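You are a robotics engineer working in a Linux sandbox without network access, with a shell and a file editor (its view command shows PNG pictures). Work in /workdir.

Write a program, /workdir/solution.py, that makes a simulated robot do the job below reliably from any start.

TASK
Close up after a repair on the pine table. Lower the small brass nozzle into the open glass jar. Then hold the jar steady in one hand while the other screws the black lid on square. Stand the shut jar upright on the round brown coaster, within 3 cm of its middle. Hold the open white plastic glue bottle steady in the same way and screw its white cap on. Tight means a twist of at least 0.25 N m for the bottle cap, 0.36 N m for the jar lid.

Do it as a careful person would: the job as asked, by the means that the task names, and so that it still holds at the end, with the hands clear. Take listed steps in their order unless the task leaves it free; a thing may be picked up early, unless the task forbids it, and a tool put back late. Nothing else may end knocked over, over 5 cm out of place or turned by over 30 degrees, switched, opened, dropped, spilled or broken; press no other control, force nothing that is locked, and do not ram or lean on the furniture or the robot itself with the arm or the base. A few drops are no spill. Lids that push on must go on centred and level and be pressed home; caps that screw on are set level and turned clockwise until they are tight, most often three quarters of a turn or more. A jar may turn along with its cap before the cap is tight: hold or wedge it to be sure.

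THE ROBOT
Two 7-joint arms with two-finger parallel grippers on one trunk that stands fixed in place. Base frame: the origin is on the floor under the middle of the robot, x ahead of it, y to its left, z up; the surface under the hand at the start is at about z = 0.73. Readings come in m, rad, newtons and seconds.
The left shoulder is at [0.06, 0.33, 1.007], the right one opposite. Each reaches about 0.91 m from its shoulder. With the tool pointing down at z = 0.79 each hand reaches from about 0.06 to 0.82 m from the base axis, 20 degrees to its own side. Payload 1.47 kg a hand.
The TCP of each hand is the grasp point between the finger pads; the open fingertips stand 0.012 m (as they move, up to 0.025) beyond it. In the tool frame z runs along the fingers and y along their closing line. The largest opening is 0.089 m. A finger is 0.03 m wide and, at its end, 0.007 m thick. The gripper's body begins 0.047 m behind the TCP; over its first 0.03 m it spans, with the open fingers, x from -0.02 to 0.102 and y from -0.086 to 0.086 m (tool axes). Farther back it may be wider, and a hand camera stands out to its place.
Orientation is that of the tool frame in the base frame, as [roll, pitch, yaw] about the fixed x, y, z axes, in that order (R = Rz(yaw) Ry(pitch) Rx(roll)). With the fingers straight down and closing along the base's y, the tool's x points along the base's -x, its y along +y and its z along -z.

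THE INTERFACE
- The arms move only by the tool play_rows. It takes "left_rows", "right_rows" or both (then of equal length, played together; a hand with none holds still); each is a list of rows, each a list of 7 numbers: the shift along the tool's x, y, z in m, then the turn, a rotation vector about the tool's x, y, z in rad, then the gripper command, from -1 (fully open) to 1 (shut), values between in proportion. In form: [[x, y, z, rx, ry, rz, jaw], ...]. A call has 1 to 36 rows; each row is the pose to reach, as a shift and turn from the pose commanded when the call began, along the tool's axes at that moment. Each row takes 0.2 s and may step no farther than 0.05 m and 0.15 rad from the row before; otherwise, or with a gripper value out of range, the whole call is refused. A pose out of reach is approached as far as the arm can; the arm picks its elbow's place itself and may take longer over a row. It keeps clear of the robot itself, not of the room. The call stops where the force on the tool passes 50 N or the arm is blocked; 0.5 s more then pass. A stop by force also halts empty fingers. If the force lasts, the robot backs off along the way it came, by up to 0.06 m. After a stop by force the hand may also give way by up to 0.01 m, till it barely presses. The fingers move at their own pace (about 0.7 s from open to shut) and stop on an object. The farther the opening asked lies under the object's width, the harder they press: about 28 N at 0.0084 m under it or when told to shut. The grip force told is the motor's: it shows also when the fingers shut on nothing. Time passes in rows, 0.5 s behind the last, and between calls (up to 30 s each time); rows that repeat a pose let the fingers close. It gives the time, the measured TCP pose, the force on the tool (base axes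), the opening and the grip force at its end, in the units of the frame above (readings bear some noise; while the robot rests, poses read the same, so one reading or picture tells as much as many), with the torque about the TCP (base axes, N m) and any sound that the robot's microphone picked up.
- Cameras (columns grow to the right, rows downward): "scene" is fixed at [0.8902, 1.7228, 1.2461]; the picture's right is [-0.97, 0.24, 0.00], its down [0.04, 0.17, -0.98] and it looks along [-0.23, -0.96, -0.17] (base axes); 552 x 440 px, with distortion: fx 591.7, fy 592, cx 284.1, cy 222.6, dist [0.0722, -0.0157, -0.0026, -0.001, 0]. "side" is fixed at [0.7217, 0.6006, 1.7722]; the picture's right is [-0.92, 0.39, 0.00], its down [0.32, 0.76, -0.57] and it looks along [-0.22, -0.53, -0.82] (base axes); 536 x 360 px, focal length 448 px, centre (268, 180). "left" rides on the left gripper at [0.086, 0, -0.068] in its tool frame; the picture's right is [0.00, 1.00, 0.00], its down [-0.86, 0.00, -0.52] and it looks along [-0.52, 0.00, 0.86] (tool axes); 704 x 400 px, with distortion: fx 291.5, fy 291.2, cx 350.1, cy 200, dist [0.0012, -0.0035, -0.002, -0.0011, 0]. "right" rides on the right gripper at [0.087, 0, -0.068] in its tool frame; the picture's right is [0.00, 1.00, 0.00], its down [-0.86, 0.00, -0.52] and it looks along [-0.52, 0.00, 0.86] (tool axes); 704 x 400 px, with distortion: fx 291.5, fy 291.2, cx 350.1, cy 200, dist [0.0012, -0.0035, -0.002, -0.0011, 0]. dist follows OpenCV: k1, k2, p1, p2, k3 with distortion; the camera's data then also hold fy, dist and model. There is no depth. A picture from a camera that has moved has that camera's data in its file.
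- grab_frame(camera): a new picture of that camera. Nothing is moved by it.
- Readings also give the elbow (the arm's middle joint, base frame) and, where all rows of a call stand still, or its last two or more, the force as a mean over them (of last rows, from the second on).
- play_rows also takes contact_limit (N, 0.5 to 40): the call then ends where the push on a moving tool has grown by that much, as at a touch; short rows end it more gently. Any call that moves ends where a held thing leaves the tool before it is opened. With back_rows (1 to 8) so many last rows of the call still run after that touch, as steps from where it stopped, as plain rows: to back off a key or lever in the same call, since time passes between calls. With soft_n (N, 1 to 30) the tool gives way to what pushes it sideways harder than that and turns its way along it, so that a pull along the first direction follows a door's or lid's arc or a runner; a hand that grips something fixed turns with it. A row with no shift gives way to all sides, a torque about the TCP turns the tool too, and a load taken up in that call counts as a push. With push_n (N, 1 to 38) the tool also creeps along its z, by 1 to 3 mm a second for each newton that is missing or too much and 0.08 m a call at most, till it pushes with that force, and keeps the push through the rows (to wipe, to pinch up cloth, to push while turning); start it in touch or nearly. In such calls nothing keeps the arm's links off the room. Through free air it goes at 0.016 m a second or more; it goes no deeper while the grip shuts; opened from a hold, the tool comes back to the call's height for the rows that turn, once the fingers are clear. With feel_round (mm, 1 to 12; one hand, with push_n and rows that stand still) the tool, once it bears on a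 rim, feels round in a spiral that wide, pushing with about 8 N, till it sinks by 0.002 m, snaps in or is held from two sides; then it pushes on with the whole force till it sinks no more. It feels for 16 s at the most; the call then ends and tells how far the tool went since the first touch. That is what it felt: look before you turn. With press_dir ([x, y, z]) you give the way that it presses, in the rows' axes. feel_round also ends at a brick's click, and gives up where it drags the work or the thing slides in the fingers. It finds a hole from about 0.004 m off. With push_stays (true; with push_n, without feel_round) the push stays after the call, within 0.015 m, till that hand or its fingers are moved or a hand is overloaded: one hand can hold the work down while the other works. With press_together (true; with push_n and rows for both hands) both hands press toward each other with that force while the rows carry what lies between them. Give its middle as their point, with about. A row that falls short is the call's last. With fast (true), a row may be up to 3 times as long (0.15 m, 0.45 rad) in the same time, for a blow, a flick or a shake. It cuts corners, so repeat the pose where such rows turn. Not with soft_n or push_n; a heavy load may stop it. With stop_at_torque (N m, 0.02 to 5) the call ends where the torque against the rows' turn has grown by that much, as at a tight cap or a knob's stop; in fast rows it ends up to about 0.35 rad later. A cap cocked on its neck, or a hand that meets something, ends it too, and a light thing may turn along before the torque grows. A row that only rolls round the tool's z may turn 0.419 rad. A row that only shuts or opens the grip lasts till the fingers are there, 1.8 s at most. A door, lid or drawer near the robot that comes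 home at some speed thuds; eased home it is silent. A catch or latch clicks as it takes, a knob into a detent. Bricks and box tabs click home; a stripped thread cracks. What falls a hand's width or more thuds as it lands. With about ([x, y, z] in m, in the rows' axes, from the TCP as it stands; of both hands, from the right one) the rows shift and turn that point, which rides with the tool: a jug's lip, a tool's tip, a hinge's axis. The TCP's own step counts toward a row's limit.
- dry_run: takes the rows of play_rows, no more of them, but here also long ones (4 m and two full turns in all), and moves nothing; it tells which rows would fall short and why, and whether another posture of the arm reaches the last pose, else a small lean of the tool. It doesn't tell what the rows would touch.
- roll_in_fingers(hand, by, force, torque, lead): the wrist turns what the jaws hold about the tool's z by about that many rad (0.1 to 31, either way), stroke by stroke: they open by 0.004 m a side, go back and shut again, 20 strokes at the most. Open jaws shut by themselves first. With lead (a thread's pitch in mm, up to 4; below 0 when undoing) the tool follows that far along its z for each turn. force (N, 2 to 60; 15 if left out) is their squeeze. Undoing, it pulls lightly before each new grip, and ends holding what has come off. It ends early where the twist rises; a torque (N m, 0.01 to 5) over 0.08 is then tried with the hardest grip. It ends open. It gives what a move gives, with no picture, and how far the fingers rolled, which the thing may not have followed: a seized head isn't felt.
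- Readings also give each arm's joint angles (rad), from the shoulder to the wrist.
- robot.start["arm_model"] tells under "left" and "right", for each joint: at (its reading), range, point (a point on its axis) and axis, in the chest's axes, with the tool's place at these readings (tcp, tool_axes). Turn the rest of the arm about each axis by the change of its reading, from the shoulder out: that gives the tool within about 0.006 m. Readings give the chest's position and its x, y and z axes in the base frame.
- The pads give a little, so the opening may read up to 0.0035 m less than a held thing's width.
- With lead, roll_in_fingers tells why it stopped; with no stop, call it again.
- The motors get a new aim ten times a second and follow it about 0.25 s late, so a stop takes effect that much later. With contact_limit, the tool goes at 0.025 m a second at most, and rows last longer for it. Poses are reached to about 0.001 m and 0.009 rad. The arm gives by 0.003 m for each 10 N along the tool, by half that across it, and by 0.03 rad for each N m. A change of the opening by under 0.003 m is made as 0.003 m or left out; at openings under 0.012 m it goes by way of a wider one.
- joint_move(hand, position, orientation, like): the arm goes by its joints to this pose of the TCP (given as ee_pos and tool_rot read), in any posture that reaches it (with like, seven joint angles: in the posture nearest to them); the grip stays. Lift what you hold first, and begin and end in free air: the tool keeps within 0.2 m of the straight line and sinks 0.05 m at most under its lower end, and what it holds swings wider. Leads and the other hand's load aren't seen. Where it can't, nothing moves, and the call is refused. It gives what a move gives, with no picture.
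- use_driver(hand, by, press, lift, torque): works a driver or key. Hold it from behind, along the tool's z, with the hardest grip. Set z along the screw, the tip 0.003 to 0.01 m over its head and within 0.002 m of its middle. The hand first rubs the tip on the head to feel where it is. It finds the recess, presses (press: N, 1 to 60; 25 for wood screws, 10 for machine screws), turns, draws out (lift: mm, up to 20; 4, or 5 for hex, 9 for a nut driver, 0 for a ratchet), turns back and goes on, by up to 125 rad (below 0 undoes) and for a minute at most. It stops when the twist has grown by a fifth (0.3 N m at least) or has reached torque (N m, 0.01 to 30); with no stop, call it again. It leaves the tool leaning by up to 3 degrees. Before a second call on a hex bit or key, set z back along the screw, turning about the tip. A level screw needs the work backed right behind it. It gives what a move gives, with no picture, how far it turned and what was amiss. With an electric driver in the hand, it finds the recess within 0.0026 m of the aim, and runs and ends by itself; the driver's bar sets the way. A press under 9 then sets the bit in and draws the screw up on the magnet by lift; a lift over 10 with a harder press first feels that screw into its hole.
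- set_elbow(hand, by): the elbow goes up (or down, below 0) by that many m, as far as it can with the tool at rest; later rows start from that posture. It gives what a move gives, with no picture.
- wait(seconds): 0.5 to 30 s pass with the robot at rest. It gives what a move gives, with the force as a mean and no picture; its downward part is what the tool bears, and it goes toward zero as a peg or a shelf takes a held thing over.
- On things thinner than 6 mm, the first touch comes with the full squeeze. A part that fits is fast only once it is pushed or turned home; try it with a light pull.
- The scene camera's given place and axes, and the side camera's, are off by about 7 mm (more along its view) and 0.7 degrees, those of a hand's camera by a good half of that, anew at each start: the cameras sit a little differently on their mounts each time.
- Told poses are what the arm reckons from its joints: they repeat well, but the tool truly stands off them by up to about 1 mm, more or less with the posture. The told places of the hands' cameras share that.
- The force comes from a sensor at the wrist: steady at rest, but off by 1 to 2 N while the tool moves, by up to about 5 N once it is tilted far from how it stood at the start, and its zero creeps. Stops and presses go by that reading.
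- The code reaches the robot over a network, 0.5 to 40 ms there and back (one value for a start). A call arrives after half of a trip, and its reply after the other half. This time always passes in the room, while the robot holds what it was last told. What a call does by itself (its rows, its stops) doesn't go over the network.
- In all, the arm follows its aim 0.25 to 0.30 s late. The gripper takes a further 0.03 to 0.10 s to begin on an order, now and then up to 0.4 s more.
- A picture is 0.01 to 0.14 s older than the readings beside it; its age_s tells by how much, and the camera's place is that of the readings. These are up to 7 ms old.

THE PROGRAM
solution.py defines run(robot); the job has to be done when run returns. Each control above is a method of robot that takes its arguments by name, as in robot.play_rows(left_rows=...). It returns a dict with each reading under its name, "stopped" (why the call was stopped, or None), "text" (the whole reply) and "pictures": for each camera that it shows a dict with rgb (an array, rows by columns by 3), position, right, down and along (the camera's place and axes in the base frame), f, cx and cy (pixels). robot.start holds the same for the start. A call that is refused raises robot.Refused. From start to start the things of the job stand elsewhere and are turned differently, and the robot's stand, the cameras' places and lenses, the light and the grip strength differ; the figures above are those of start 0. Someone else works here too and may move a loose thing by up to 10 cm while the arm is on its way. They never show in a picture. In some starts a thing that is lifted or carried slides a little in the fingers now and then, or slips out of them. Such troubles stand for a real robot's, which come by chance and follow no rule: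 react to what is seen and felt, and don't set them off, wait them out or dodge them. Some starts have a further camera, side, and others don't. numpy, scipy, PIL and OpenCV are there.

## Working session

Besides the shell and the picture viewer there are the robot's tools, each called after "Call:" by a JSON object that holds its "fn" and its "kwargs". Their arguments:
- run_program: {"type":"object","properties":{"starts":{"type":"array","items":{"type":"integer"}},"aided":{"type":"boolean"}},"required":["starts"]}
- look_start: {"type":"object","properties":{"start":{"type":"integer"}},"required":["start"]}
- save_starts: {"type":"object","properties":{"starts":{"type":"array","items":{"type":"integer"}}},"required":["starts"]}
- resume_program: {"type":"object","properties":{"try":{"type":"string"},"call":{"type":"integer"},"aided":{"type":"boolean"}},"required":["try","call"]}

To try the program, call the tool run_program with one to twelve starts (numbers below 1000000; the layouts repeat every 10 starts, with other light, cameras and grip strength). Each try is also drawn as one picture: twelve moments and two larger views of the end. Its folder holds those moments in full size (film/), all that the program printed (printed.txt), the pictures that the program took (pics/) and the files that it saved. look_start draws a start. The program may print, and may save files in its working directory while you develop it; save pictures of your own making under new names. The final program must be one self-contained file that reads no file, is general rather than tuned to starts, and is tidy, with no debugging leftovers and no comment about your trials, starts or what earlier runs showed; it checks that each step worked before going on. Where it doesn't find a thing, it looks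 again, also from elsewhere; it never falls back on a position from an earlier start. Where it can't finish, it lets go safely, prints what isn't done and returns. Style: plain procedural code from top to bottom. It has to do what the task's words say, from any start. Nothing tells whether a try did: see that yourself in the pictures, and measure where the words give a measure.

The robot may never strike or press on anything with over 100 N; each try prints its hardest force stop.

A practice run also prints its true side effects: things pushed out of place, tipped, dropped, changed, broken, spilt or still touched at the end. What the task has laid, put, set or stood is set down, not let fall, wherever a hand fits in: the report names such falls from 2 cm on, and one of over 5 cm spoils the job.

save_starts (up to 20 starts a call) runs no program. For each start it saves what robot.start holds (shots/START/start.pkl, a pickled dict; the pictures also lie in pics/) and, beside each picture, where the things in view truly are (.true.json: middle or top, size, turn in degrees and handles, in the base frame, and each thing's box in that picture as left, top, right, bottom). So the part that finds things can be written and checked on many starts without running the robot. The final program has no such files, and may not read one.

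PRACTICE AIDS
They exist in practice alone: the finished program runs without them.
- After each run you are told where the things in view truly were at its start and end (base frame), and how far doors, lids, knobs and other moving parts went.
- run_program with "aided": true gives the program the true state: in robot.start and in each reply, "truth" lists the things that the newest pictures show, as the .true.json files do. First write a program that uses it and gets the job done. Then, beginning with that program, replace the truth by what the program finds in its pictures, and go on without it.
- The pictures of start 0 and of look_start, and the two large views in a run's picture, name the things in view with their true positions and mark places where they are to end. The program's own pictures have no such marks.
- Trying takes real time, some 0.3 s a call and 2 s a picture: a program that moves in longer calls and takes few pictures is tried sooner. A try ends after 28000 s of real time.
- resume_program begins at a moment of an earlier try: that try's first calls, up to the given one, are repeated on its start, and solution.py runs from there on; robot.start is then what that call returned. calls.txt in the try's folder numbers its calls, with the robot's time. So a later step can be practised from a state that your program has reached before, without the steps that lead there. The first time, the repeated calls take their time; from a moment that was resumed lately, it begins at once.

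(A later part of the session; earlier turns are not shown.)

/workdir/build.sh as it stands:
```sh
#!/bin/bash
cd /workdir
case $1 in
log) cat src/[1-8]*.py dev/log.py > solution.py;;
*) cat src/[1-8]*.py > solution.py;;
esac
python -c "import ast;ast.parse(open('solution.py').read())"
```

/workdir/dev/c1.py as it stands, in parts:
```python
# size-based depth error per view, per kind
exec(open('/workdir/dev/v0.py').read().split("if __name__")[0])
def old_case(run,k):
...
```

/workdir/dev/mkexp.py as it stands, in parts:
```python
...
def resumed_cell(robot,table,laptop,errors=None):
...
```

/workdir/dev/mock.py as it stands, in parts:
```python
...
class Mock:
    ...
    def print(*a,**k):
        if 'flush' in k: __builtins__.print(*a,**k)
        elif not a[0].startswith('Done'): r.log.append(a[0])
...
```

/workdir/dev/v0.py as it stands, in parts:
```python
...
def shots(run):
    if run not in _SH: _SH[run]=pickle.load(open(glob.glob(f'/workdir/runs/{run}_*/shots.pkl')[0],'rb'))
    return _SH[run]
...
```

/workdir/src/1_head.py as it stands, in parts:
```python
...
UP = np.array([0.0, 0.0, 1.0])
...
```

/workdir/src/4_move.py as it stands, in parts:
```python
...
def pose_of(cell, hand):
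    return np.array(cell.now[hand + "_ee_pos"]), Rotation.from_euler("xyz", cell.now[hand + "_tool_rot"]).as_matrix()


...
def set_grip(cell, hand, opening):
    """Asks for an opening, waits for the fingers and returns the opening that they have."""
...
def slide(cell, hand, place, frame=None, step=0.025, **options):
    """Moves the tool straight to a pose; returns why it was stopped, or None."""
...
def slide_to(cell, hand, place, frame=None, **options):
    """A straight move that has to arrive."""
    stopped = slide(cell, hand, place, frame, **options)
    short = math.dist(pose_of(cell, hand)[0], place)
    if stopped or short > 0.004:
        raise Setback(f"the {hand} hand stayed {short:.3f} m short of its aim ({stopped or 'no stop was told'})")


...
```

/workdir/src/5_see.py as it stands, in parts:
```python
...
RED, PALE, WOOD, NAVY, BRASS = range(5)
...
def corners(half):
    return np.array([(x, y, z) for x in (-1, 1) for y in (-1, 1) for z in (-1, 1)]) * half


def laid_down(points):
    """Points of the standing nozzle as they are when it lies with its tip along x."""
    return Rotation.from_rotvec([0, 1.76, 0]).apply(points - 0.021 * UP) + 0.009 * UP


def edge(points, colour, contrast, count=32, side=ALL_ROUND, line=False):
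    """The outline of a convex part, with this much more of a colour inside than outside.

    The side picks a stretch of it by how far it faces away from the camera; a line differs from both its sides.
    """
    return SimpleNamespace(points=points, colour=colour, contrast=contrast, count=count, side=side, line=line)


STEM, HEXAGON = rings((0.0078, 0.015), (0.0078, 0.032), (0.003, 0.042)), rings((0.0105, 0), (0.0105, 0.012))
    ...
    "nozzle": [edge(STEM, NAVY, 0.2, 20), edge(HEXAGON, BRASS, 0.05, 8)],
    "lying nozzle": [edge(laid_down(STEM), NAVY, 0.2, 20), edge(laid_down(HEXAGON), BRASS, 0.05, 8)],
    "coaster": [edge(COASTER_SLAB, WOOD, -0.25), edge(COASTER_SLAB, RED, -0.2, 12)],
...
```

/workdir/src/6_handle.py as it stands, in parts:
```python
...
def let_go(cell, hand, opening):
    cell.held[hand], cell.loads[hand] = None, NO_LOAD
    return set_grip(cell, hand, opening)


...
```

Call:
{"fn": "resume_program", "kwargs": {"try": "014_start4", "call": 79, "aided": true}}

```text
start 4: the program ran to its end; ended at 149 s after 8 calls; force stops 0; side effects: none; picture: runs/016_start4/film.png
truly, at the start (base frame, m): spray nozzle middle [0.265, -0.21, 0.751], turned 150.0 degrees; jar of fittings middle [0.439, -0.212, 0.779], turned 108.0 degrees; coaster middle [0.82, -0.385, 0.734], turned 165.0 degrees; wood glue bottle middle [0.268, 0.131, 0.799], turned -12.0 degrees; jar lid middle [0.305, 0.0, 0.737], turned -90.0 degrees; bottle cap middle [0.305, 0.2, 0.738], turned -90.0 degrees; laptop space bar middle [0.627, 0.002, 0.747], slid to -0.0 (shut 0.0, open 0.002); laptop x key middle [0.645, 0.069, 0.747], slid to -0.0 (shut 0.0, open 0.002); laptop c key middle [0.645, 0.05, 0.747], slid to -0.0 (shut 0.0, open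 0.002); laptop z key middle [0.645, 0.088, 0.747], slid to -0.0 (shut 0.0, open 0.002); laptop v key middle [0.646, 0.031, 0.747], slid to -0.0 (shut 0.0, open 0.002); laptop b key middle [0.646, 0.012, 0.747], slid to -0.0 (shut 0.0, open 0.002); laptop n key middle [0.646, -0.007, 0.747], slid to -0.0 (shut 0.0, open 0.002); laptop m key middle [0.647, -0.026, 0.747], slid to -0.0 (shut 0.0, open 0.002); laptop d key middle [0.664, 0.055, 0.747], slid to -0.0 (shut 0.0, open 0.002); laptop s key middle [0.664, 0.074, 0.747], slid to -0.0 (shut 0.0, open 0.002)
truly, at the end (base frame, m): spray nozzle middle [0.446, -0.217, 0.743], turned 113.0 degrees; jar of fittings middle [0.439, -0.212, 0.779], turned 108.0 degrees; coaster middle [0.82, -0.385, 0.734], turned 165.0 degrees; wood glue bottle middle [0.268, 0.131, 0.799], turned -12.0 degrees; laptop slash key middle [0.648, -0.083, 0.747], slid to -0.0 (shut 0.0, open 0.002); laptop enter key middle [0.667, -0.109, 0.747], slid to -0.0 (shut 0.0, open 0.002); jar lid middle [0.305, 0.0, 0.737], turned -90.0 degrees; laptop stop key middle [0.647, -0.064, 0.747], slid to -0.0 (shut 0.0, open 0.002); laptop semicolon key middle [0.667, -0.078, 0.747], slid to -0.0 (shut 0.0, open 0.002); laptop comma key middle [0.647, -0.045, 0.747], slid to -0.0 (shut 0.0, open 0.002); laptop l key middle [0.666, -0.059, 0.747], slid to -0.0 (shut 0.0, open 0.002); laptop m key middle [0.647, -0.026, 0.747], slid to -0.0 (shut 0.0, open 0.002); laptop middle [0.655, -0.037, 0.738], turned -89.0 degrees; laptop p key middle [0.686, -0.073, 0.747], slid to -0.0 (shut 0.0, open 0.002); laptop k key middle [0.666, -0.04, 0.747], slid to -0.0 (shut 0.0, open 0.002); laptop space bar middle [0.627, 0.002, 0.747], slid to -0.0 (shut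 0.0, open 0.002)
truly, parts that move: laptop space bar slides from 0 (shut) to 2 (open) mm: -0 at the start, -0 to -0 on the way, -0 at the end; laptop x key slides from 0 (shut) to 2 (open) mm: -0 at the start, -0 to -0 on the way, -0 at the end; laptop c key slides from 0 (shut) to 2 (open) mm: -0 at the start, -0 to -0 on the way, -0 at the end; laptop z key slides from 0 (shut) to 2 (open) mm: -0 at the start, -0 to -0 on the way, -0 at the end; laptop v key slides from 0 (shut) to 2 (open) mm: -0 at the start, -0 to -0 on the way, -0 at the end; laptop b key slides from 0 (shut) to 2 (open) mm: -0 at the start, -0 to -0 on the way, -0 at the end; laptop n key slides from 0 (shut) to 2 (open) mm: -0 at the start, -0 to -0 on the way, -0 at the end; laptop m key slides from 0 (shut) to 2 (open) mm: -0 at the start, -0 to -0 on the way, -0 at the end
Setback tool [[-0.835, -0.502, 0.224], [-0.486, 0.865, 0.126], [-0.257, -0.003, -0.966]]
Setback turned [0.4387, -0.2116, 0.8621] [([0.441, -0.21, 0.834], 147, [0.808, 0.86]), ([0.439, -0.212, 0.779], 0, [0.73, 0.828])]
Setback stopped in row 11 (right hand): the force on the tool changed by as much as was asked; the commanded pose now lies on the row's line, as far along as the tool got
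Setback down [0.4383, -0.2122, 0.8534] [([0.441, -0.211, 0.825], 148, [0.8, 0.851]), ([0.439, -0.212, 0.779], 0, [0.73, 0.828])]
Setback open [0.4382, -0.2122, 0.8534] [([0.446, -0.217, 0.743], 101, [0.723, 0.762]), ([0.439, -0.212, 0.779], 0, [0.73, 0.828])]
Setback up [0.4391, -0.2126, 0.9221] [([0.446, -0.217, 0.743], 101, [0.723, 0.762]), ([0.439, -0.212, 0.779], 0, [0.73, 0.828])]
```

```bash
cd /workdir && cat > dev/x2.py <<'EOF'

def run(robot):
    cell=resumed_cell(robot,(0.60,-0.017),(0.655,-0.037))
    here,tool=pose_of(cell,'right')
    def t(tag):
        r=robot.grab_frame(camera='right'); print('Setback',tag,cell.now['right_ee_pos'],[(t['centre'],t['tilt'],t['foot_top_z']) for t in r['truth'] if 'nozzle' in t['name'] or 'jar of' in t['name']])
    t('down')
    let_go(cell,'right',0.0297)
    t('open')
    slide(cell,'right',here+0.06*UP,tool)
EOF
python dev/mkexp.py dev/x2.py
```

```text
(no output)
```

Call:
{"fn": "resume_program", "kwargs": {"try": "014_start4", "call": 79, "aided": true}}

```text
start 4: the program ran to its end; ended at 145 s after 4 calls; force stops 0; side effects: none; picture: runs/017_start4/film.png
truly, at the start (base frame, m): spray nozzle middle [0.265, -0.21, 0.751], turned 150.0 degrees; jar of fittings middle [0.439, -0.212, 0.779], turned 108.0 degrees; coaster middle [0.82, -0.385, 0.734], turned 165.0 degrees; wood glue bottle middle [0.268, 0.131, 0.799], turned -12.0 degrees; jar lid middle [0.305, 0.0, 0.737], turned -90.0 degrees; bottle cap middle [0.305, 0.2, 0.738], turned -90.0 degrees; laptop space bar middle [0.627, 0.002, 0.747], slid to -0.0 (shut 0.0, open 0.002); laptop x key middle [0.645, 0.069, 0.747], slid to -0.0 (shut 0.0, open 0.002); laptop c key middle [0.645, 0.05, 0.747], slid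 to -0.0 (shut 0.0, open 0.002); laptop z key middle [0.645, 0.088, 0.747], slid to -0.0 (shut 0.0, open 0.002); laptop v key middle [0.646, 0.031, 0.747], slid to -0.0 (shut 0.0, open 0.002); laptop b key middle [0.646, 0.012, 0.747], slid to -0.0 (shut 0.0, open 0.002); laptop n key middle [0.646, -0.007, 0.747], slid to -0.0 (shut 0.0, open 0.002); laptop m key middle [0.647, -0.026, 0.747], slid to -0.0 (shut 0.0, open 0.002); laptop d key middle [0.664, 0.055, 0.747], slid to -0.0 (shut 0.0, open 0.002); laptop s key middle [0.664, 0.074, 0.747], slid to -0.0 (shut 0.0, open 0.002)
truly, at the end (base frame, m): spray nozzle middle [0.445, -0.208, 0.755], turned -73.0 degrees; jar of fittings middle [0.439, -0.212, 0.779], turned 108.0 degrees; coaster middle [0.82, -0.385, 0.734], turned 165.0 degrees; wood glue bottle middle [0.268, 0.131, 0.799], turned -12.0 degrees; laptop slash key middle [0.648, -0.083, 0.747], slid to -0.0 (shut 0.0, open 0.002); jar lid middle [0.305, 0.0, 0.737], turned -90.0 degrees; laptop enter key middle [0.667, -0.109, 0.747], slid to -0.0 (shut 0.0, open 0.002); laptop stop key middle [0.647, -0.064, 0.747], slid to -0.0 (shut 0.0, open 0.002); laptop semicolon key middle [0.667, -0.078, 0.747], slid to -0.0 (shut 0.0, open 0.002); laptop comma key middle [0.647, -0.045, 0.747], slid to -0.0 (shut 0.0, open 0.002); laptop l key middle [0.666, -0.059, 0.747], slid to -0.0 (shut 0.0, open 0.002); laptop m key middle [0.647, -0.026, 0.747], slid to -0.0 (shut 0.0, open 0.002); laptop middle [0.655, -0.037, 0.738], turned -89.0 degrees; laptop p key middle [0.686, -0.073, 0.747], slid to -0.0 (shut 0.0, open 0.002); laptop k key middle [0.666, -0.04, 0.747], slid to -0.0 (shut 0.0, open 0.002); laptop space bar middle [0.627, 0.002,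 0.747], slid to -0.0 (shut 0.0, open 0.002)
truly, parts that move: laptop space bar slides from 0 (shut) to 2 (open) mm: -0 at the start, -0 to -0 on the way, -0 at the end; laptop x key slides from 0 (shut) to 2 (open) mm: -0 at the start, -0 to -0 on the way, -0 at the end; laptop c key slides from 0 (shut) to 2 (open) mm: -0 at the start, -0 to -0 on the way, -0 at the end; laptop z key slides from 0 (shut) to 2 (open) mm: -0 at the start, -0 to -0 on the way, -0 at the end; laptop v key slides from 0 (shut) to 2 (open) mm: -0 at the start, -0 to -0 on the way, -0 at the end; laptop b key slides from 0 (shut) to 2 (open) mm: -0 at the start, -0 to -0 on the way, -0 at the end; laptop n key slides from 0 (shut) to 2 (open) mm: -0 at the start, -0 to -0 on the way, -0 at the end; laptop m key slides from 0 (shut) to 2 (open) mm: -0 at the start, -0 to -0 on the way, -0 at the end
Setback down [0.4324, -0.2161, 0.8569] [([0.441, -0.211, 0.831], 162, [0.806, 0.855]), ([0.439, -0.212, 0.779], 0, [0.73, 0.828])]
Setback open [0.4324, -0.216, 0.857] [([0.444, -0.208, 0.755], 177, [0.733, 0.777]), ([0.439, -0.212, 0.779], 0, [0.73, 0.828])]
```

```bash
cd /workdir && cat > dev/x2.py <<'EOF'

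def run(robot):
    robot.wait(seconds=3)
EOF
python dev/mkexp.py dev/x2.py; sed -n 86,200p runs/014_start4/calls.txt | tr '\n' ';' | cut -c1-3000
```

```text
86 155.8 s grab_frame;87 159.4 s joint_move;88 159.5 s grab_frame;89 162.2 s joint_move;90 164.5 s joint_move;91 164.5 s grab_frame;92 170.9 s joint_move;93 172.8 s joint_move;94 184.9 s joint_move;95 186.1 s play_rows;96 186.1 s grab_frame;97 189.3 s play_rows;98 190.9 s play_rows;99 190.9 s grab_frame;100 191.9 s play_rows;101 192.6 s play_rows;102 194.6 s play_rows;103 196.2 s play_rows;104 196.9 s play_rows;105 197.7 s play_rows;106 198.5 s play_rows;107 200.9 s play_rows;108 203.3 s joint_move;109 204.7 s play_rows;110 204.7 s grab_frame;111 208.8 s play_rows;112 210.6 s play_rows;113 210.6 s grab_frame;114 211.6 s play_rows;115 212.4 s play_rows;116 213.2 s play_rows;117 213.9 s play_rows;118 216.1 s play_rows;119 217.9 s play_rows;120 218.7 s play_rows;121 219.4 s play_rows;122 220.2 s play_rows;123 221.8 s play_rows;124 222.8 s play_rows;125 225.1 s joint_move;126 226.2 s joint_move;127 227.4 s joint_move;128 228.6 s joint_move;129 229.8 s joint_move;130 231.1 s joint_move;131 232.3 s joint_move;132 233.6 s joint_move;133 234.8 s joint_move;134 234.9 s grab_frame;135 238.1 s play_rows;136 238.8 s play_rows;137 239.6 s play_rows;138 240.4 s play_rows;139 242.5 s play_rows;140 243.6 s play_rows;141 250.6 s play_rows;142 252.0 s play_rows;143 252.8 s play_rows;144 253.5 s play_rows;145 254.3 s play_rows;146 255.1 s play_rows;147 256.4 s play_rows;148 260.0 s play_rows;149 261.8 s play_rows;150 264.6 s play_rows;151 265.3 s play_rows;152 266.1 s play_rows;153 267.7 s play_rows;154 270.8 s play_rows;155 272.6 s play_rows;156 275.4 s play_rows;157 276.2 s play_rows;158 277.6 s play_rows;159 280.9 s play_rows;160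 281.9 s play_rows;161 282.9 s play_rows;162 283.9 s play_rows;163 284.8 s play_rows;164 286.2 s play_rows;165 289.0 s play_rows;166 289.7 s play_rows;167 290.5 s play_rows;168 291.3 s play_rows;169 293.2 s play_rows;170 294.2 s play_rows;171 295.5 s play_rows;172 296.3 s play_rows;173 297.5 s play_rows;174 300.4 s joint_move;175 302.5 s play_rows;176 303.7 s play_rows;177 304.8 s play_rows;178 306.0 s play_rows;179 307.6 s play_rows;180 310.5 s joint_move;181 310.5 s grab_frame;182 312.5 s joint_move;183 312.5 s grab_frame;184 315.4 s joint_move;185 317.7 s joint_move;186 317.7 s grab_frame;187 322.7 s joint_move;188 324.7 s joint_move;189 330.4 s joint_move;190 336.2 s joint_move;191 336.2 s grab_frame;192 339.5 s joint_move;193 339.5 s grab_frame;194 343.0 s joint_move;195 344.7 s joint_move;196 346.2 s joint_move;197 346.3 s grab_frame;198 350.6 s joint_move;199 360.0 s joint_move;200 361.4 s joint_move;
```

Call:
{"fn": "resume_program", "kwargs": {"try": "014_start4", "call": 86}}

```text
start 4: the program ran to its end; ended at 159 s after 1 calls; force stops 0; side effects: clogged nozzle was dropped, not set down; picture: runs/018_start4/film.png
truly, at the start (base frame, m): spray nozzle middle [0.265, -0.21, 0.751], turned 150.0 degrees; jar of fittings middle [0.439, -0.212, 0.779], turned 108.0 degrees; coaster middle [0.82, -0.385, 0.734], turned 165.0 degrees; wood glue bottle middle [0.268, 0.131, 0.799], turned -12.0 degrees; jar lid middle [0.305, 0.0, 0.737], turned -90.0 degrees; bottle cap middle [0.305, 0.2, 0.738], turned -90.0 degrees; laptop space bar middle [0.627, 0.002, 0.747], slid to -0.0 (shut 0.0, open 0.002); laptop x key middle [0.645, 0.069, 0.747], slid to -0.0 (shut 0.0, open 0.002); laptop c key middle [0.645, 0.05,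 0.747], slid to -0.0 (shut 0.0, open 0.002); laptop z key middle [0.645, 0.088, 0.747], slid to -0.0 (shut 0.0, open 0.002); laptop v key middle [0.646, 0.031, 0.747], slid to -0.0 (shut 0.0, open 0.002); laptop b key middle [0.646, 0.012, 0.747], slid to -0.0 (shut 0.0, open 0.002); laptop n key middle [0.646, -0.007, 0.747], slid to -0.0 (shut 0.0, open 0.002); laptop m key middle [0.647, -0.026, 0.747], slid to -0.0 (shut 0.0, open 0.002); laptop d key middle [0.664, 0.055, 0.747], slid to -0.0 (shut 0.0, open 0.002); laptop s key middle [0.664, 0.074, 0.747], slid to -0.0 (shut 0.0, open 0.002)
truly, at the end (base frame, m): spray nozzle middle [0.45, -0.211, 0.743], turned -98.0 degrees; jar of fittings middle [0.439, -0.212, 0.779], turned 108.0 degrees; coaster middle [0.82, -0.385, 0.734], turned 165.0 degrees; wood glue bottle middle [0.268, 0.131, 0.799], turned -12.0 degrees; laptop slash key middle [0.648, -0.083, 0.747], slid to -0.0 (shut 0.0, open 0.002); jar lid middle [0.305, 0.0, 0.737], turned -90.0 degrees; bottle cap middle [0.305, 0.2, 0.738], turned -90.0 degrees; laptop enter key middle [0.667, -0.109, 0.747], slid to -0.0 (shut 0.0, open 0.002); laptop stop key middle [0.647, -0.064, 0.747], slid to -0.0 (shut 0.0, open 0.002); laptop semicolon key middle [0.667, -0.078, 0.747], slid to -0.0 (shut 0.0, open 0.002); laptop comma key middle [0.647, -0.045, 0.747], slid to -0.0 (shut 0.0, open 0.002); laptop l key middle [0.666, -0.059, 0.747], slid to -0.0 (shut 0.0, open 0.002); laptop m key middle [0.647, -0.026, 0.747], slid to -0.0 (shut 0.0, open 0.002); laptop middle [0.655, -0.037, 0.738], turned -89.0 degrees; laptop p key middle [0.686, -0.073, 0.747], slid to -0.0 (shut 0.0, open 0.002); laptop k key middle [0.666, -0.04, 0.747], slid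 to -0.0 (shut 0.0, open 0.002)
truly, parts that move: laptop space bar slides from 0 (shut) to 2 (open) mm: -0 at the start, -0 to -0 on the way, -0 at the end; laptop x key slides from 0 (shut) to 2 (open) mm: -0 at the start, -0 to -0 on the way, -0 at the end; laptop c key slides from 0 (shut) to 2 (open) mm: -0 at the start, -0 to -0 on the way, -0 at the end; laptop z key slides from 0 (shut) to 2 (open) mm: -0 at the start, -0 to -0 on the way, -0 at the end; laptop v key slides from 0 (shut) to 2 (open) mm: -0 at the start, -0 to -0 on the way, -0 at the end; laptop b key slides from 0 (shut) to 2 (open) mm: -0 at the start, -0 to -0 on the way, -0 at the end; laptop n key slides from 0 (shut) to 2 (open) mm: -0 at the start, -0 to -0 on the way, -0 at the end; laptop m key slides from 0 (shut) to 2 (open) mm: -0 at the start, -0 to -0 on the way, -0 at the end
```

```bash
cd /workdir && cat > dev/x2.py <<'EOF'

def run(robot):
    cell=resumed_cell(robot,(0.60,-0.017),(0.655,-0.037))
    here,tool=pose_of(cell,'right')
    centre=np.array([0.442,-0.211,0.830])
    R=Rotation.from_rotvec(np.cross(tool[:,2],-UP)/np.linalg.norm(np.cross(tool[:,2],-UP))*math.acos(-tool[2,2])).as_matrix()
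    place=centre+R@(here-centre)+0.003*UP
    slide_to(cell,'right',place,R@tool,step=0.003)
    def t(tag):
        r=robot.grab_frame(camera='right'); print('Setback',tag,cell.now['right_ee_pos'],[(t['centre'],t['tilt'],t['foot_top_z']) for t in r['truth'] if 'nozzle' in t['name'] or 'jar of' in t['name']])
    print('Setback',slide(cell,'right',place-0.02*UP,R@tool,step=0.001,contact_limit=2))
    t('down')
    let_go(cell,'right',0.0297)
    set_grip(cell,'right',0.0)
    t('open')
    slide(cell,'right',place+0.09*UP,R@tool)
    set_grip(cell,'right',0.089)
    slide(cell,'right',place+0.2*UP-(0.1,0,0),R@tool)
    robot.wait(seconds=10)
    t('up')
EOF
python dev/mkexp.py dev/x2.py
```

```text
(no output)
```

Call:
{"fn": "resume_program", "kwargs": {"try": "014_start4", "call": 79, "aided": true}}

```text
start 4: the program ran to its end; ended at 165 s after 11 calls; force stops 0; side effects: none; picture: runs/019_start4/film.png
truly, at the start (base frame, m): spray nozzle middle [0.265, -0.21, 0.751], turned 150.0 degrees; jar of fittings middle [0.439, -0.212, 0.779], turned 108.0 degrees; coaster middle [0.82, -0.385, 0.734], turned 165.0 degrees; wood glue bottle middle [0.268, 0.131, 0.799], turned -12.0 degrees; jar lid middle [0.305, 0.0, 0.737], turned -90.0 degrees; bottle cap middle [0.305, 0.2, 0.738], turned -90.0 degrees; laptop space bar middle [0.627, 0.002, 0.747], slid to -0.0 (shut 0.0, open 0.002); laptop x key middle [0.645, 0.069, 0.747], slid to -0.0 (shut 0.0, open 0.002); laptop c key middle [0.645, 0.05, 0.747], slid to -0.0 (shut 0.0, open 0.002); laptop z key middle [0.645, 0.088, 0.747], slid to -0.0 (shut 0.0, open 0.002); laptop v key middle [0.646, 0.031, 0.747], slid to -0.0 (shut 0.0, open 0.002); laptop b key middle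 [0.646, 0.012, 0.747], slid to -0.0 (shut 0.0, open 0.002); laptop n key middle [0.646, -0.007, 0.747], slid to -0.0 (shut 0.0, open 0.002); laptop m key middle [0.647, -0.026, 0.747], slid to -0.0 (shut 0.0, open 0.002); laptop d key middle [0.664, 0.055, 0.747], slid to -0.0 (shut 0.0, open 0.002); laptop s key middle [0.664, 0.074, 0.747], slid to -0.0 (shut 0.0, open 0.002)
truly, at the end (base frame, m): spray nozzle middle [0.431, -0.213, 0.755], turned 95.0 degrees; jar of fittings middle [0.439, -0.212, 0.779], turned 108.0 degrees; coaster middle [0.82, -0.385, 0.734], turned 165.0 degrees; wood glue bottle middle [0.268, 0.131, 0.799], turned -12.0 degrees; jar lid middle [0.305, 0.0, 0.737], turned -90.0 degrees; bottle cap middle [0.305, 0.2, 0.738], turned -90.0 degrees
truly, parts that move: laptop space bar slides from 0 (shut) to 2 (open) mm: -0 at the start, -0 to -0 on the way, -0 at the end; laptop x key slides from 0 (shut) to 2 (open) mm: -0 at the start, -0 to -0 on the way, -0 at the end; laptop c key slides from 0 (shut) to 2 (open) mm: -0 at the start, -0 to -0 on the way, -0 at the end; laptop z key slides from 0 (shut) to 2 (open) mm: -0 at the start, -0 to -0 on the way, -0 at the end; laptop v key slides from 0 (shut) to 2 (open) mm: -0 at the start, -0 to -0 on the way, -0 at the end; laptop b key slides from 0 (shut) to 2 (open) mm: -0 at the start, -0 to -0 on the way, -0 at the end; laptop n key slides from 0 (shut) to 2 (open) mm: -0 at the start, -0 to -0 on the way, -0 at the end; laptop m key slides from 0 (shut) to 2 (open) mm: -0 at the start, -0 to -0 on the way, -0 at the end
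Setback stopped in row 11 (right hand): the force on the tool changed by as much as was asked; the commanded pose now lies on the row's line, as far along as the tool got
Setback down [0.4387, -0.2124, 0.8535] [([0.441, -0.211, 0.825], 148, [0.8, 0.851]), ([0.439, -0.212, 0.779], 0, [0.73, 0.828])]
Setback open [0.4387, -0.2124, 0.8534] [([0.431, -0.213, 0.755], 0, [0.734, 0.776]), ([0.439, -0.212, 0.779], 0, [0.73, 0.828])]
Setback up [0.3381, -0.2119, 1.0617] [([0.431, -0.213, 0.755], 0, [0.734, 0.776]), ([0.439, -0.212, 0.779], 0, [0.73, 0.828])]
```

```bash
cd /workdir && grep -h "TRUE nozzle" runs/013_start3/log.txt runs/014_start{5,7,9}/log.txt | cut -c1-120; cat > dev/x2.py <<'EOF'

def run(robot):
    cell=resumed_cell(robot,(0.60,-0.017),(0.655,-0.037))
    here,tool=pose_of(cell,'right'); place=here
    def t(tag):
        r=robot.grab_frame(camera='right'); print('Setback',tag,cell.now['right_ee_pos'],[(t['centre'],t['tilt'],t['foot_top_z']) for t in r['truth'] if 'nozzle' in t['name'] or 'jar of' in t['name']])
    t('down')
    let_go(cell,'right',0.0297)
    set_grip(cell,'right',0.0)
    t('open')
    slide(cell,'right',place+0.09*UP,tool)
    set_grip(cell,'right',0.089)
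    slide(cell,'right',place+0.2*UP-(0.1,0,0),tool)
    robot.wait(seconds=10)
    t('up')
EOF
python dev/mkexp.py dev/x2.py
```

```text
      TRUE nozzle [0.381, -0.231, 0.751] -> [0.372, -0.064, 0.901] tilt 1
      TRUE nozzle [0.372, -0.064, 0.901] -> [0.372, -0.063, 0.867] tilt 1
      TRUE nozzle [0.372, -0.063, 0.867] -> [0.373, -0.063, 0.755] tilt 0
      TRUE nozzle [0.372, -0.064, 0.755] -> [0.688, -0.341, 0.763] tilt 0
      TRUE nozzle [0.364, -0.121, 0.751] -> [0.419, -0.228, 0.905] tilt 0
      TRUE nozzle [0.419, -0.228, 0.905] -> [0.418, -0.227, 0.87] tilt 0
      TRUE nozzle [0.418, -0.227, 0.87] -> [0.418, -0.228, 0.755] tilt 0
      TRUE nozzle [0.419, -0.229, 0.755] -> [0.866, -0.425, 0.763] tilt 0
      TRUE nozzle [0.61, -0.467, 0.751] -> [0.335, -0.272, 0.905] tilt 1
      TRUE nozzle [0.335, -0.272, 0.905] -> [0.334, -0.272, 0.869] tilt 0
      TRUE nozzle [0.334, -0.272, 0.869] -> [0.339, -0.269, 0.755] tilt 0
      TRUE nozzle [0.337, -0.271, 0.755] -> [0.866, -0.455, 0.763] tilt 0grep: runs/013_start3/log.txt: No such file or directory
```

Call:
{"fn": "resume_program", "kwargs": {"try": "014_start4", "call": 79, "aided": true}}

```text
start 4: the program ran to its end; ended at 161 s after 9 calls; force stops 0; side effects: none; picture: runs/020_start4/film.png
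truly, at the start (base frame, m): spray nozzle middle [0.265, -0.21, 0.751], turned 150.0 degrees; jar of fittings middle [0.439, -0.212, 0.779], turned 108.0 degrees; coaster middle [0.82, -0.385, 0.734], turned 165.0 degrees; wood glue bottle middle [0.268, 0.131, 0.799], turned -12.0 degrees; jar lid middle [0.305, 0.0, 0.737], turned -90.0 degrees; bottle cap middle [0.305, 0.2, 0.738], turned -90.0 degrees; laptop space bar middle [0.627, 0.002, 0.747], slid to -0.0 (shut 0.0, open 0.002); laptop x key middle [0.645, 0.069, 0.747], slid to -0.0 (shut 0.0, open 0.002); laptop c key middle [0.645, 0.05, 0.747], slid to -0.0 (shut 0.0, open 0.002); laptop z key middle [0.645, 0.088, 0.747], slid to -0.0 (shut 0.0, open 0.002); laptop v key middle [0.646, 0.031, 0.747], slid to -0.0 (shut 0.0, open 0.002); laptop b key middle [0.646, 0.012, 0.747], slid to -0.0 (shut 0.0, open 0.002); laptop n key middle [0.646, -0.007, 0.747], slid to -0.0 (shut 0.0, open 0.002); laptop m key middle [0.647, -0.026, 0.747], slid to -0.0 (shut 0.0, open 0.002); laptop d key middle [0.664, 0.055, 0.747], slid to -0.0 (shut 0.0, open 0.002); laptop s key middle [0.664, 0.074, 0.747], slid to -0.0 (shut 0.0, open 0.002)
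truly, at the end (base frame, m): spray nozzle middle [0.445, -0.209, 0.755], turned -70.0 degrees; jar of fittings middle [0.439, -0.212, 0.779], turned 108.0 degrees; coaster middle [0.82, -0.385, 0.734], turned 165.0 degrees; wood glue bottle middle [0.268, 0.131, 0.799], turned -12.0 degrees; jar lid middle [0.305, 0.0, 0.737], turned -90.0 degrees; bottle cap middle [0.305, 0.2, 0.738], turned -90.0 degrees
truly, parts that move: laptop space bar slides from 0 (shut) to 2 (open) mm: -0 at the start, -0 to -0 on the way, -0 at the end; laptop x key slides from 0 (shut) to 2 (open) mm: -0 at the start, -0 to -0 on the way, -0 at the end; laptop c key slides from 0 (shut) to 2 (open) mm: -0 at the start, -0 to -0 on the way, -0 at the end; laptop z key slides from 0 (shut) to 2 (open) mm: -0 at the start, -0 to -0 on the way, -0 at the end; laptop v key slides from 0 (shut) to 2 (open) mm: -0 at the start, -0 to -0 on the way, -0 at the end; laptop b key slides from 0 (shut) to 2 (open) mm: -0 at the start, -0 to -0 on the way, -0 at the end; laptop n key slides from 0 (shut) to 2 (open) mm: -0 at the start, -0 to -0 on the way, -0 at the end; laptop m key slides from 0 (shut) to 2 (open) mm: -0 at the start, -0 to -0 on the way, -0 at the end
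Setback down [0.4324, -0.2161, 0.8569] [([0.441, -0.211, 0.831], 162, [0.806, 0.855]), ([0.439, -0.212, 0.779], 0, [0.73, 0.828])]
Setback open [0.4324, -0.216, 0.857] [([0.446, -0.209, 0.755], 178, [0.734, 0.777]), ([0.439, -0.212, 0.779], 0, [0.73, 0.828])]
Setback up [0.3321, -0.2159, 1.0569] [([0.445, -0.209, 0.755], 180, [0.734, 0.776]), ([0.439, -0.212, 0.779], 0, [0.73, 0.828])]
```

```bash
cd /workdir && cat > dev/x2.py <<'EOF'

def run(robot):
    cell=resumed_cell(robot,(0.60,-0.017),(0.655,-0.037))
    here,tool=pose_of(cell,'right')
    centre=np.array([0.442,-0.211,0.830])
    R=Rotation.from_rotvec(np.cross(tool[:,2],-UP)/np.linalg.norm(np.cross(tool[:,2],-UP))*(math.acos(-tool[2,2])+0.17)).as_matrix()
    place=centre+R@(here-centre)+0.003*UP-(0.002,0.001,0)
    slide_to(cell,'right',place,R@tool,step=0.003)
    def t(tag):
        r=robot.grab_frame(camera='right'); print('Setback',tag,cell.now['right_ee_pos'],[(t['centre'],t['tilt'],t['foot_top_z']) for t in r['truth'] if 'nozzle' in t['name'] or 'jar of' in t['name']])
    print('Setback',slide(cell,'right',place-0.02*UP,R@tool,step=0.001,contact_limit=2))
    t('down')
    let_go(cell,'right',0.0297)
    print('Setback',{k:v for k,v in cell.now.items() if 'hear' in k or 'sound' in k}, cell.now['text'][-300:].replace(chr(10),' | '))
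    set_grip(cell,'right',0.0)
    t('open')
    slide(cell,'right',place+0.09*UP,R@tool)
    set_grip(cell,'right',0.089)
    slide(cell,'right',place+0.2*UP-(0.1,0,0),R@tool)
    robot.wait(seconds=10)
    t('up')
EOF
python dev/mkexp.py dev/x2.py
```

```text
(no output)
```

Call:
{"fn": "resume_program", "kwargs": {"try": "014_start4", "call": 79, "aided": true}}

```text
start 4: the program ran to its end; ended at 165 s after 11 calls; force stops 0; side effects: none; picture: runs/021_start4/film.png
truly, at the start (base frame, m): spray nozzle middle [0.265, -0.21, 0.751], turned 150.0 degrees; jar of fittings middle [0.439, -0.212, 0.779], turned 108.0 degrees; coaster middle [0.82, -0.385, 0.734], turned 165.0 degrees; wood glue bottle middle [0.268, 0.131, 0.799], turned -12.0 degrees; jar lid middle [0.305, 0.0, 0.737], turned -90.0 degrees; bottle cap middle [0.305, 0.2, 0.738], turned -90.0 degrees; laptop space bar middle [0.627, 0.002, 0.747], slid to -0.0 (shut 0.0, open 0.002); laptop x key middle [0.645, 0.069, 0.747], slid to -0.0 (shut 0.0, open 0.002); laptop c key middle [0.645, 0.05, 0.747], slid to -0.0 (shut 0.0, open 0.002); laptop z key middle [0.645, 0.088, 0.747], slid to -0.0 (shut 0.0, open 0.002); laptop v key middle [0.646, 0.031, 0.747], slid to -0.0 (shut 0.0, open 0.002); laptop b key middle [0.646, 0.012, 0.747], slid to -0.0 (shut 0.0, open 0.002); laptop n key middle [0.646, -0.007, 0.747], slid to -0.0 (shut 0.0, open 0.002); laptop m key middle [0.647, -0.026, 0.747], slid to -0.0 (shut 0.0, open 0.002); laptop d key middle [0.664, 0.055, 0.747], slid to -0.0 (shut 0.0, open 0.002); laptop s key middle [0.664, 0.074, 0.747], slid to -0.0 (shut 0.0, open 0.002)
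truly, at the end (base frame, m): spray nozzle middle [0.439, -0.209, 0.743], turned -17.0 degrees; jar of fittings middle [0.439, -0.212, 0.779], turned 108.0 degrees; coaster middle [0.82, -0.385, 0.734], turned 165.0 degrees; wood glue bottle middle [0.268, 0.131, 0.799], turned -12.0 degrees; jar lid middle [0.305, 0.0, 0.737], turned -90.0 degrees; bottle cap middle [0.305, 0.2, 0.738], turned -90.0 degrees
truly, parts that move: laptop space bar slides from 0 (shut) to 2 (open) mm: -0 at the start, -0 to -0 on the way, -0 at the end; laptop x key slides from 0 (shut) to 2 (open) mm: -0 at the start, -0 to -0 on the way, -0 at the end; laptop c key slides from 0 (shut) to 2 (open) mm: -0 at the start, -0 to -0 on the way, -0 at the end; laptop z key slides from 0 (shut) to 2 (open) mm: -0 at the start, -0 to -0 on the way, -0 at the end; laptop v key slides from 0 (shut) to 2 (open) mm: -0 at the start, -0 to -0 on the way, -0 at the end; laptop b key slides from 0 (shut) to 2 (open) mm: -0 at the start, -0 to -0 on the way, -0 at the end; laptop n key slides from 0 (shut) to 2 (open) mm: -0 at the start, -0 to -0 on the way, -0 at the end; laptop m key slides from 0 (shut) to 2 (open) mm: -0 at the start, -0 to -0 on the way, -0 at the end
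Setback stopped in row 10 (right hand): the force on the tool changed by as much as was asked; the commanded pose now lies on the row's line, as far along as the tool got
Setback down [0.4415, -0.2106, 0.8546] [([0.437, -0.213, 0.828], 139, [0.804, 0.852]), ([0.439, -0.212, 0.779], 0, [0.73, 0.828])]
Setback {} 0.029 | right_gripper_force: 0.1 | right_joint angles: [-0.791, 0.122, 1.122, 2.293, -0.166, 0.97, 3.06] | right_elbow: [0.135, -0.3381, 1.295] | right joints allow a turn about the tool's 
Setback open [0.4408, -0.2116, 0.8547] [([0.439, -0.209, 0.743], 101, [0.723, 0.762]), ([0.439, -0.212, 0.779], 0, [0.73, 0.828])]
Setback up [0.3417, -0.2115, 1.0618] [([0.439, -0.209, 0.743], 101, [0.723, 0.762]), ([0.439, -0.212, 0.779], 0, [0.73, 0.828])]
```

```bash
cd /workdir && ./build.sh log && python - <<'EOF'
import re
s=open('dev/v0.py').read()
s=s.replace("glob.glob(f'/workdir/runs/{run}_*/shots.pkl')[0]","glob.glob('/workdir/runs/'+(run.replace('s','_start') if 's' in run else run+'_*')+'/shots.pkl')[0]")
open('dev/v0.py','w').write(s)
EOF
python dev/v0.py "show(['014s4:11:nozzle','014s4:12:nozzle','014s4:13:nozzle','014s4:14','014s4:15','014s4:10'],3,440,kind=None)" 2>&1 | tail -3; python dev/v0.py "show(['014s4:12:nozzle','014s4:13:nozzle','014s4:14','014s4:15'],2,560,kind='lying nozzle')"
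```

```text
(no output)
```

View /workdir/dev/a.png

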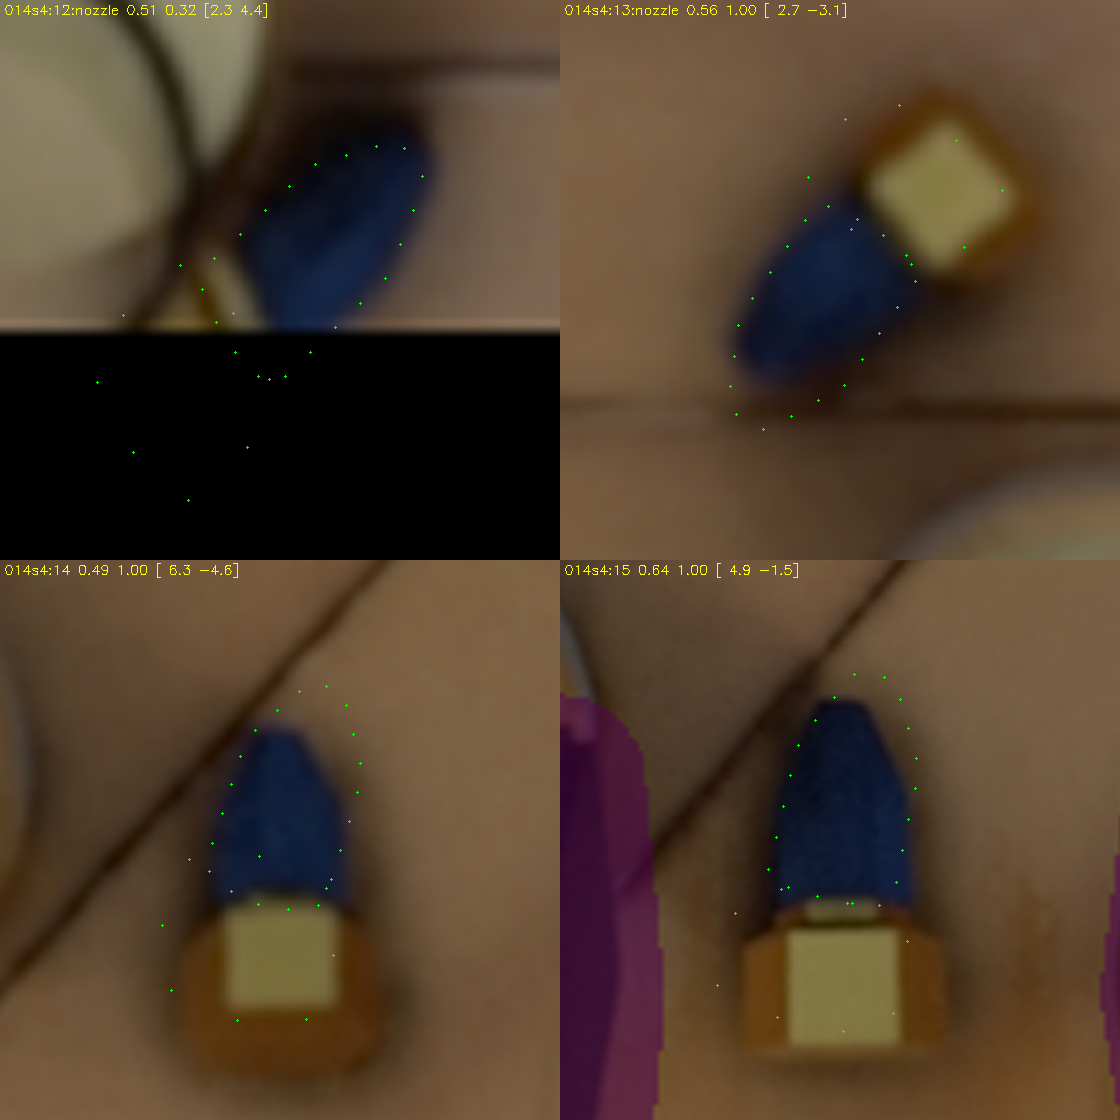

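```bash
cd /workdir && python - <<'EOF'
s=open('src/5_see.py').read()
s=s.replace("edge(laid_down(HEXAGON), BRASS, 0.05, 8)],","edge(laid_down(corners((0, 0.006, 0.006)) + (-0.0104, 0, 0.006)), BRASS, 0.05, 12)],")
open('src/5_see.py','w').write(s)
EOF
python dev/v0.py "show(['014s4:12:nozzle','014s4:13:nozzle','014s4:14','014s4:15'],2,460,kind='lying nozzle')"
```

```text
(no output)
```

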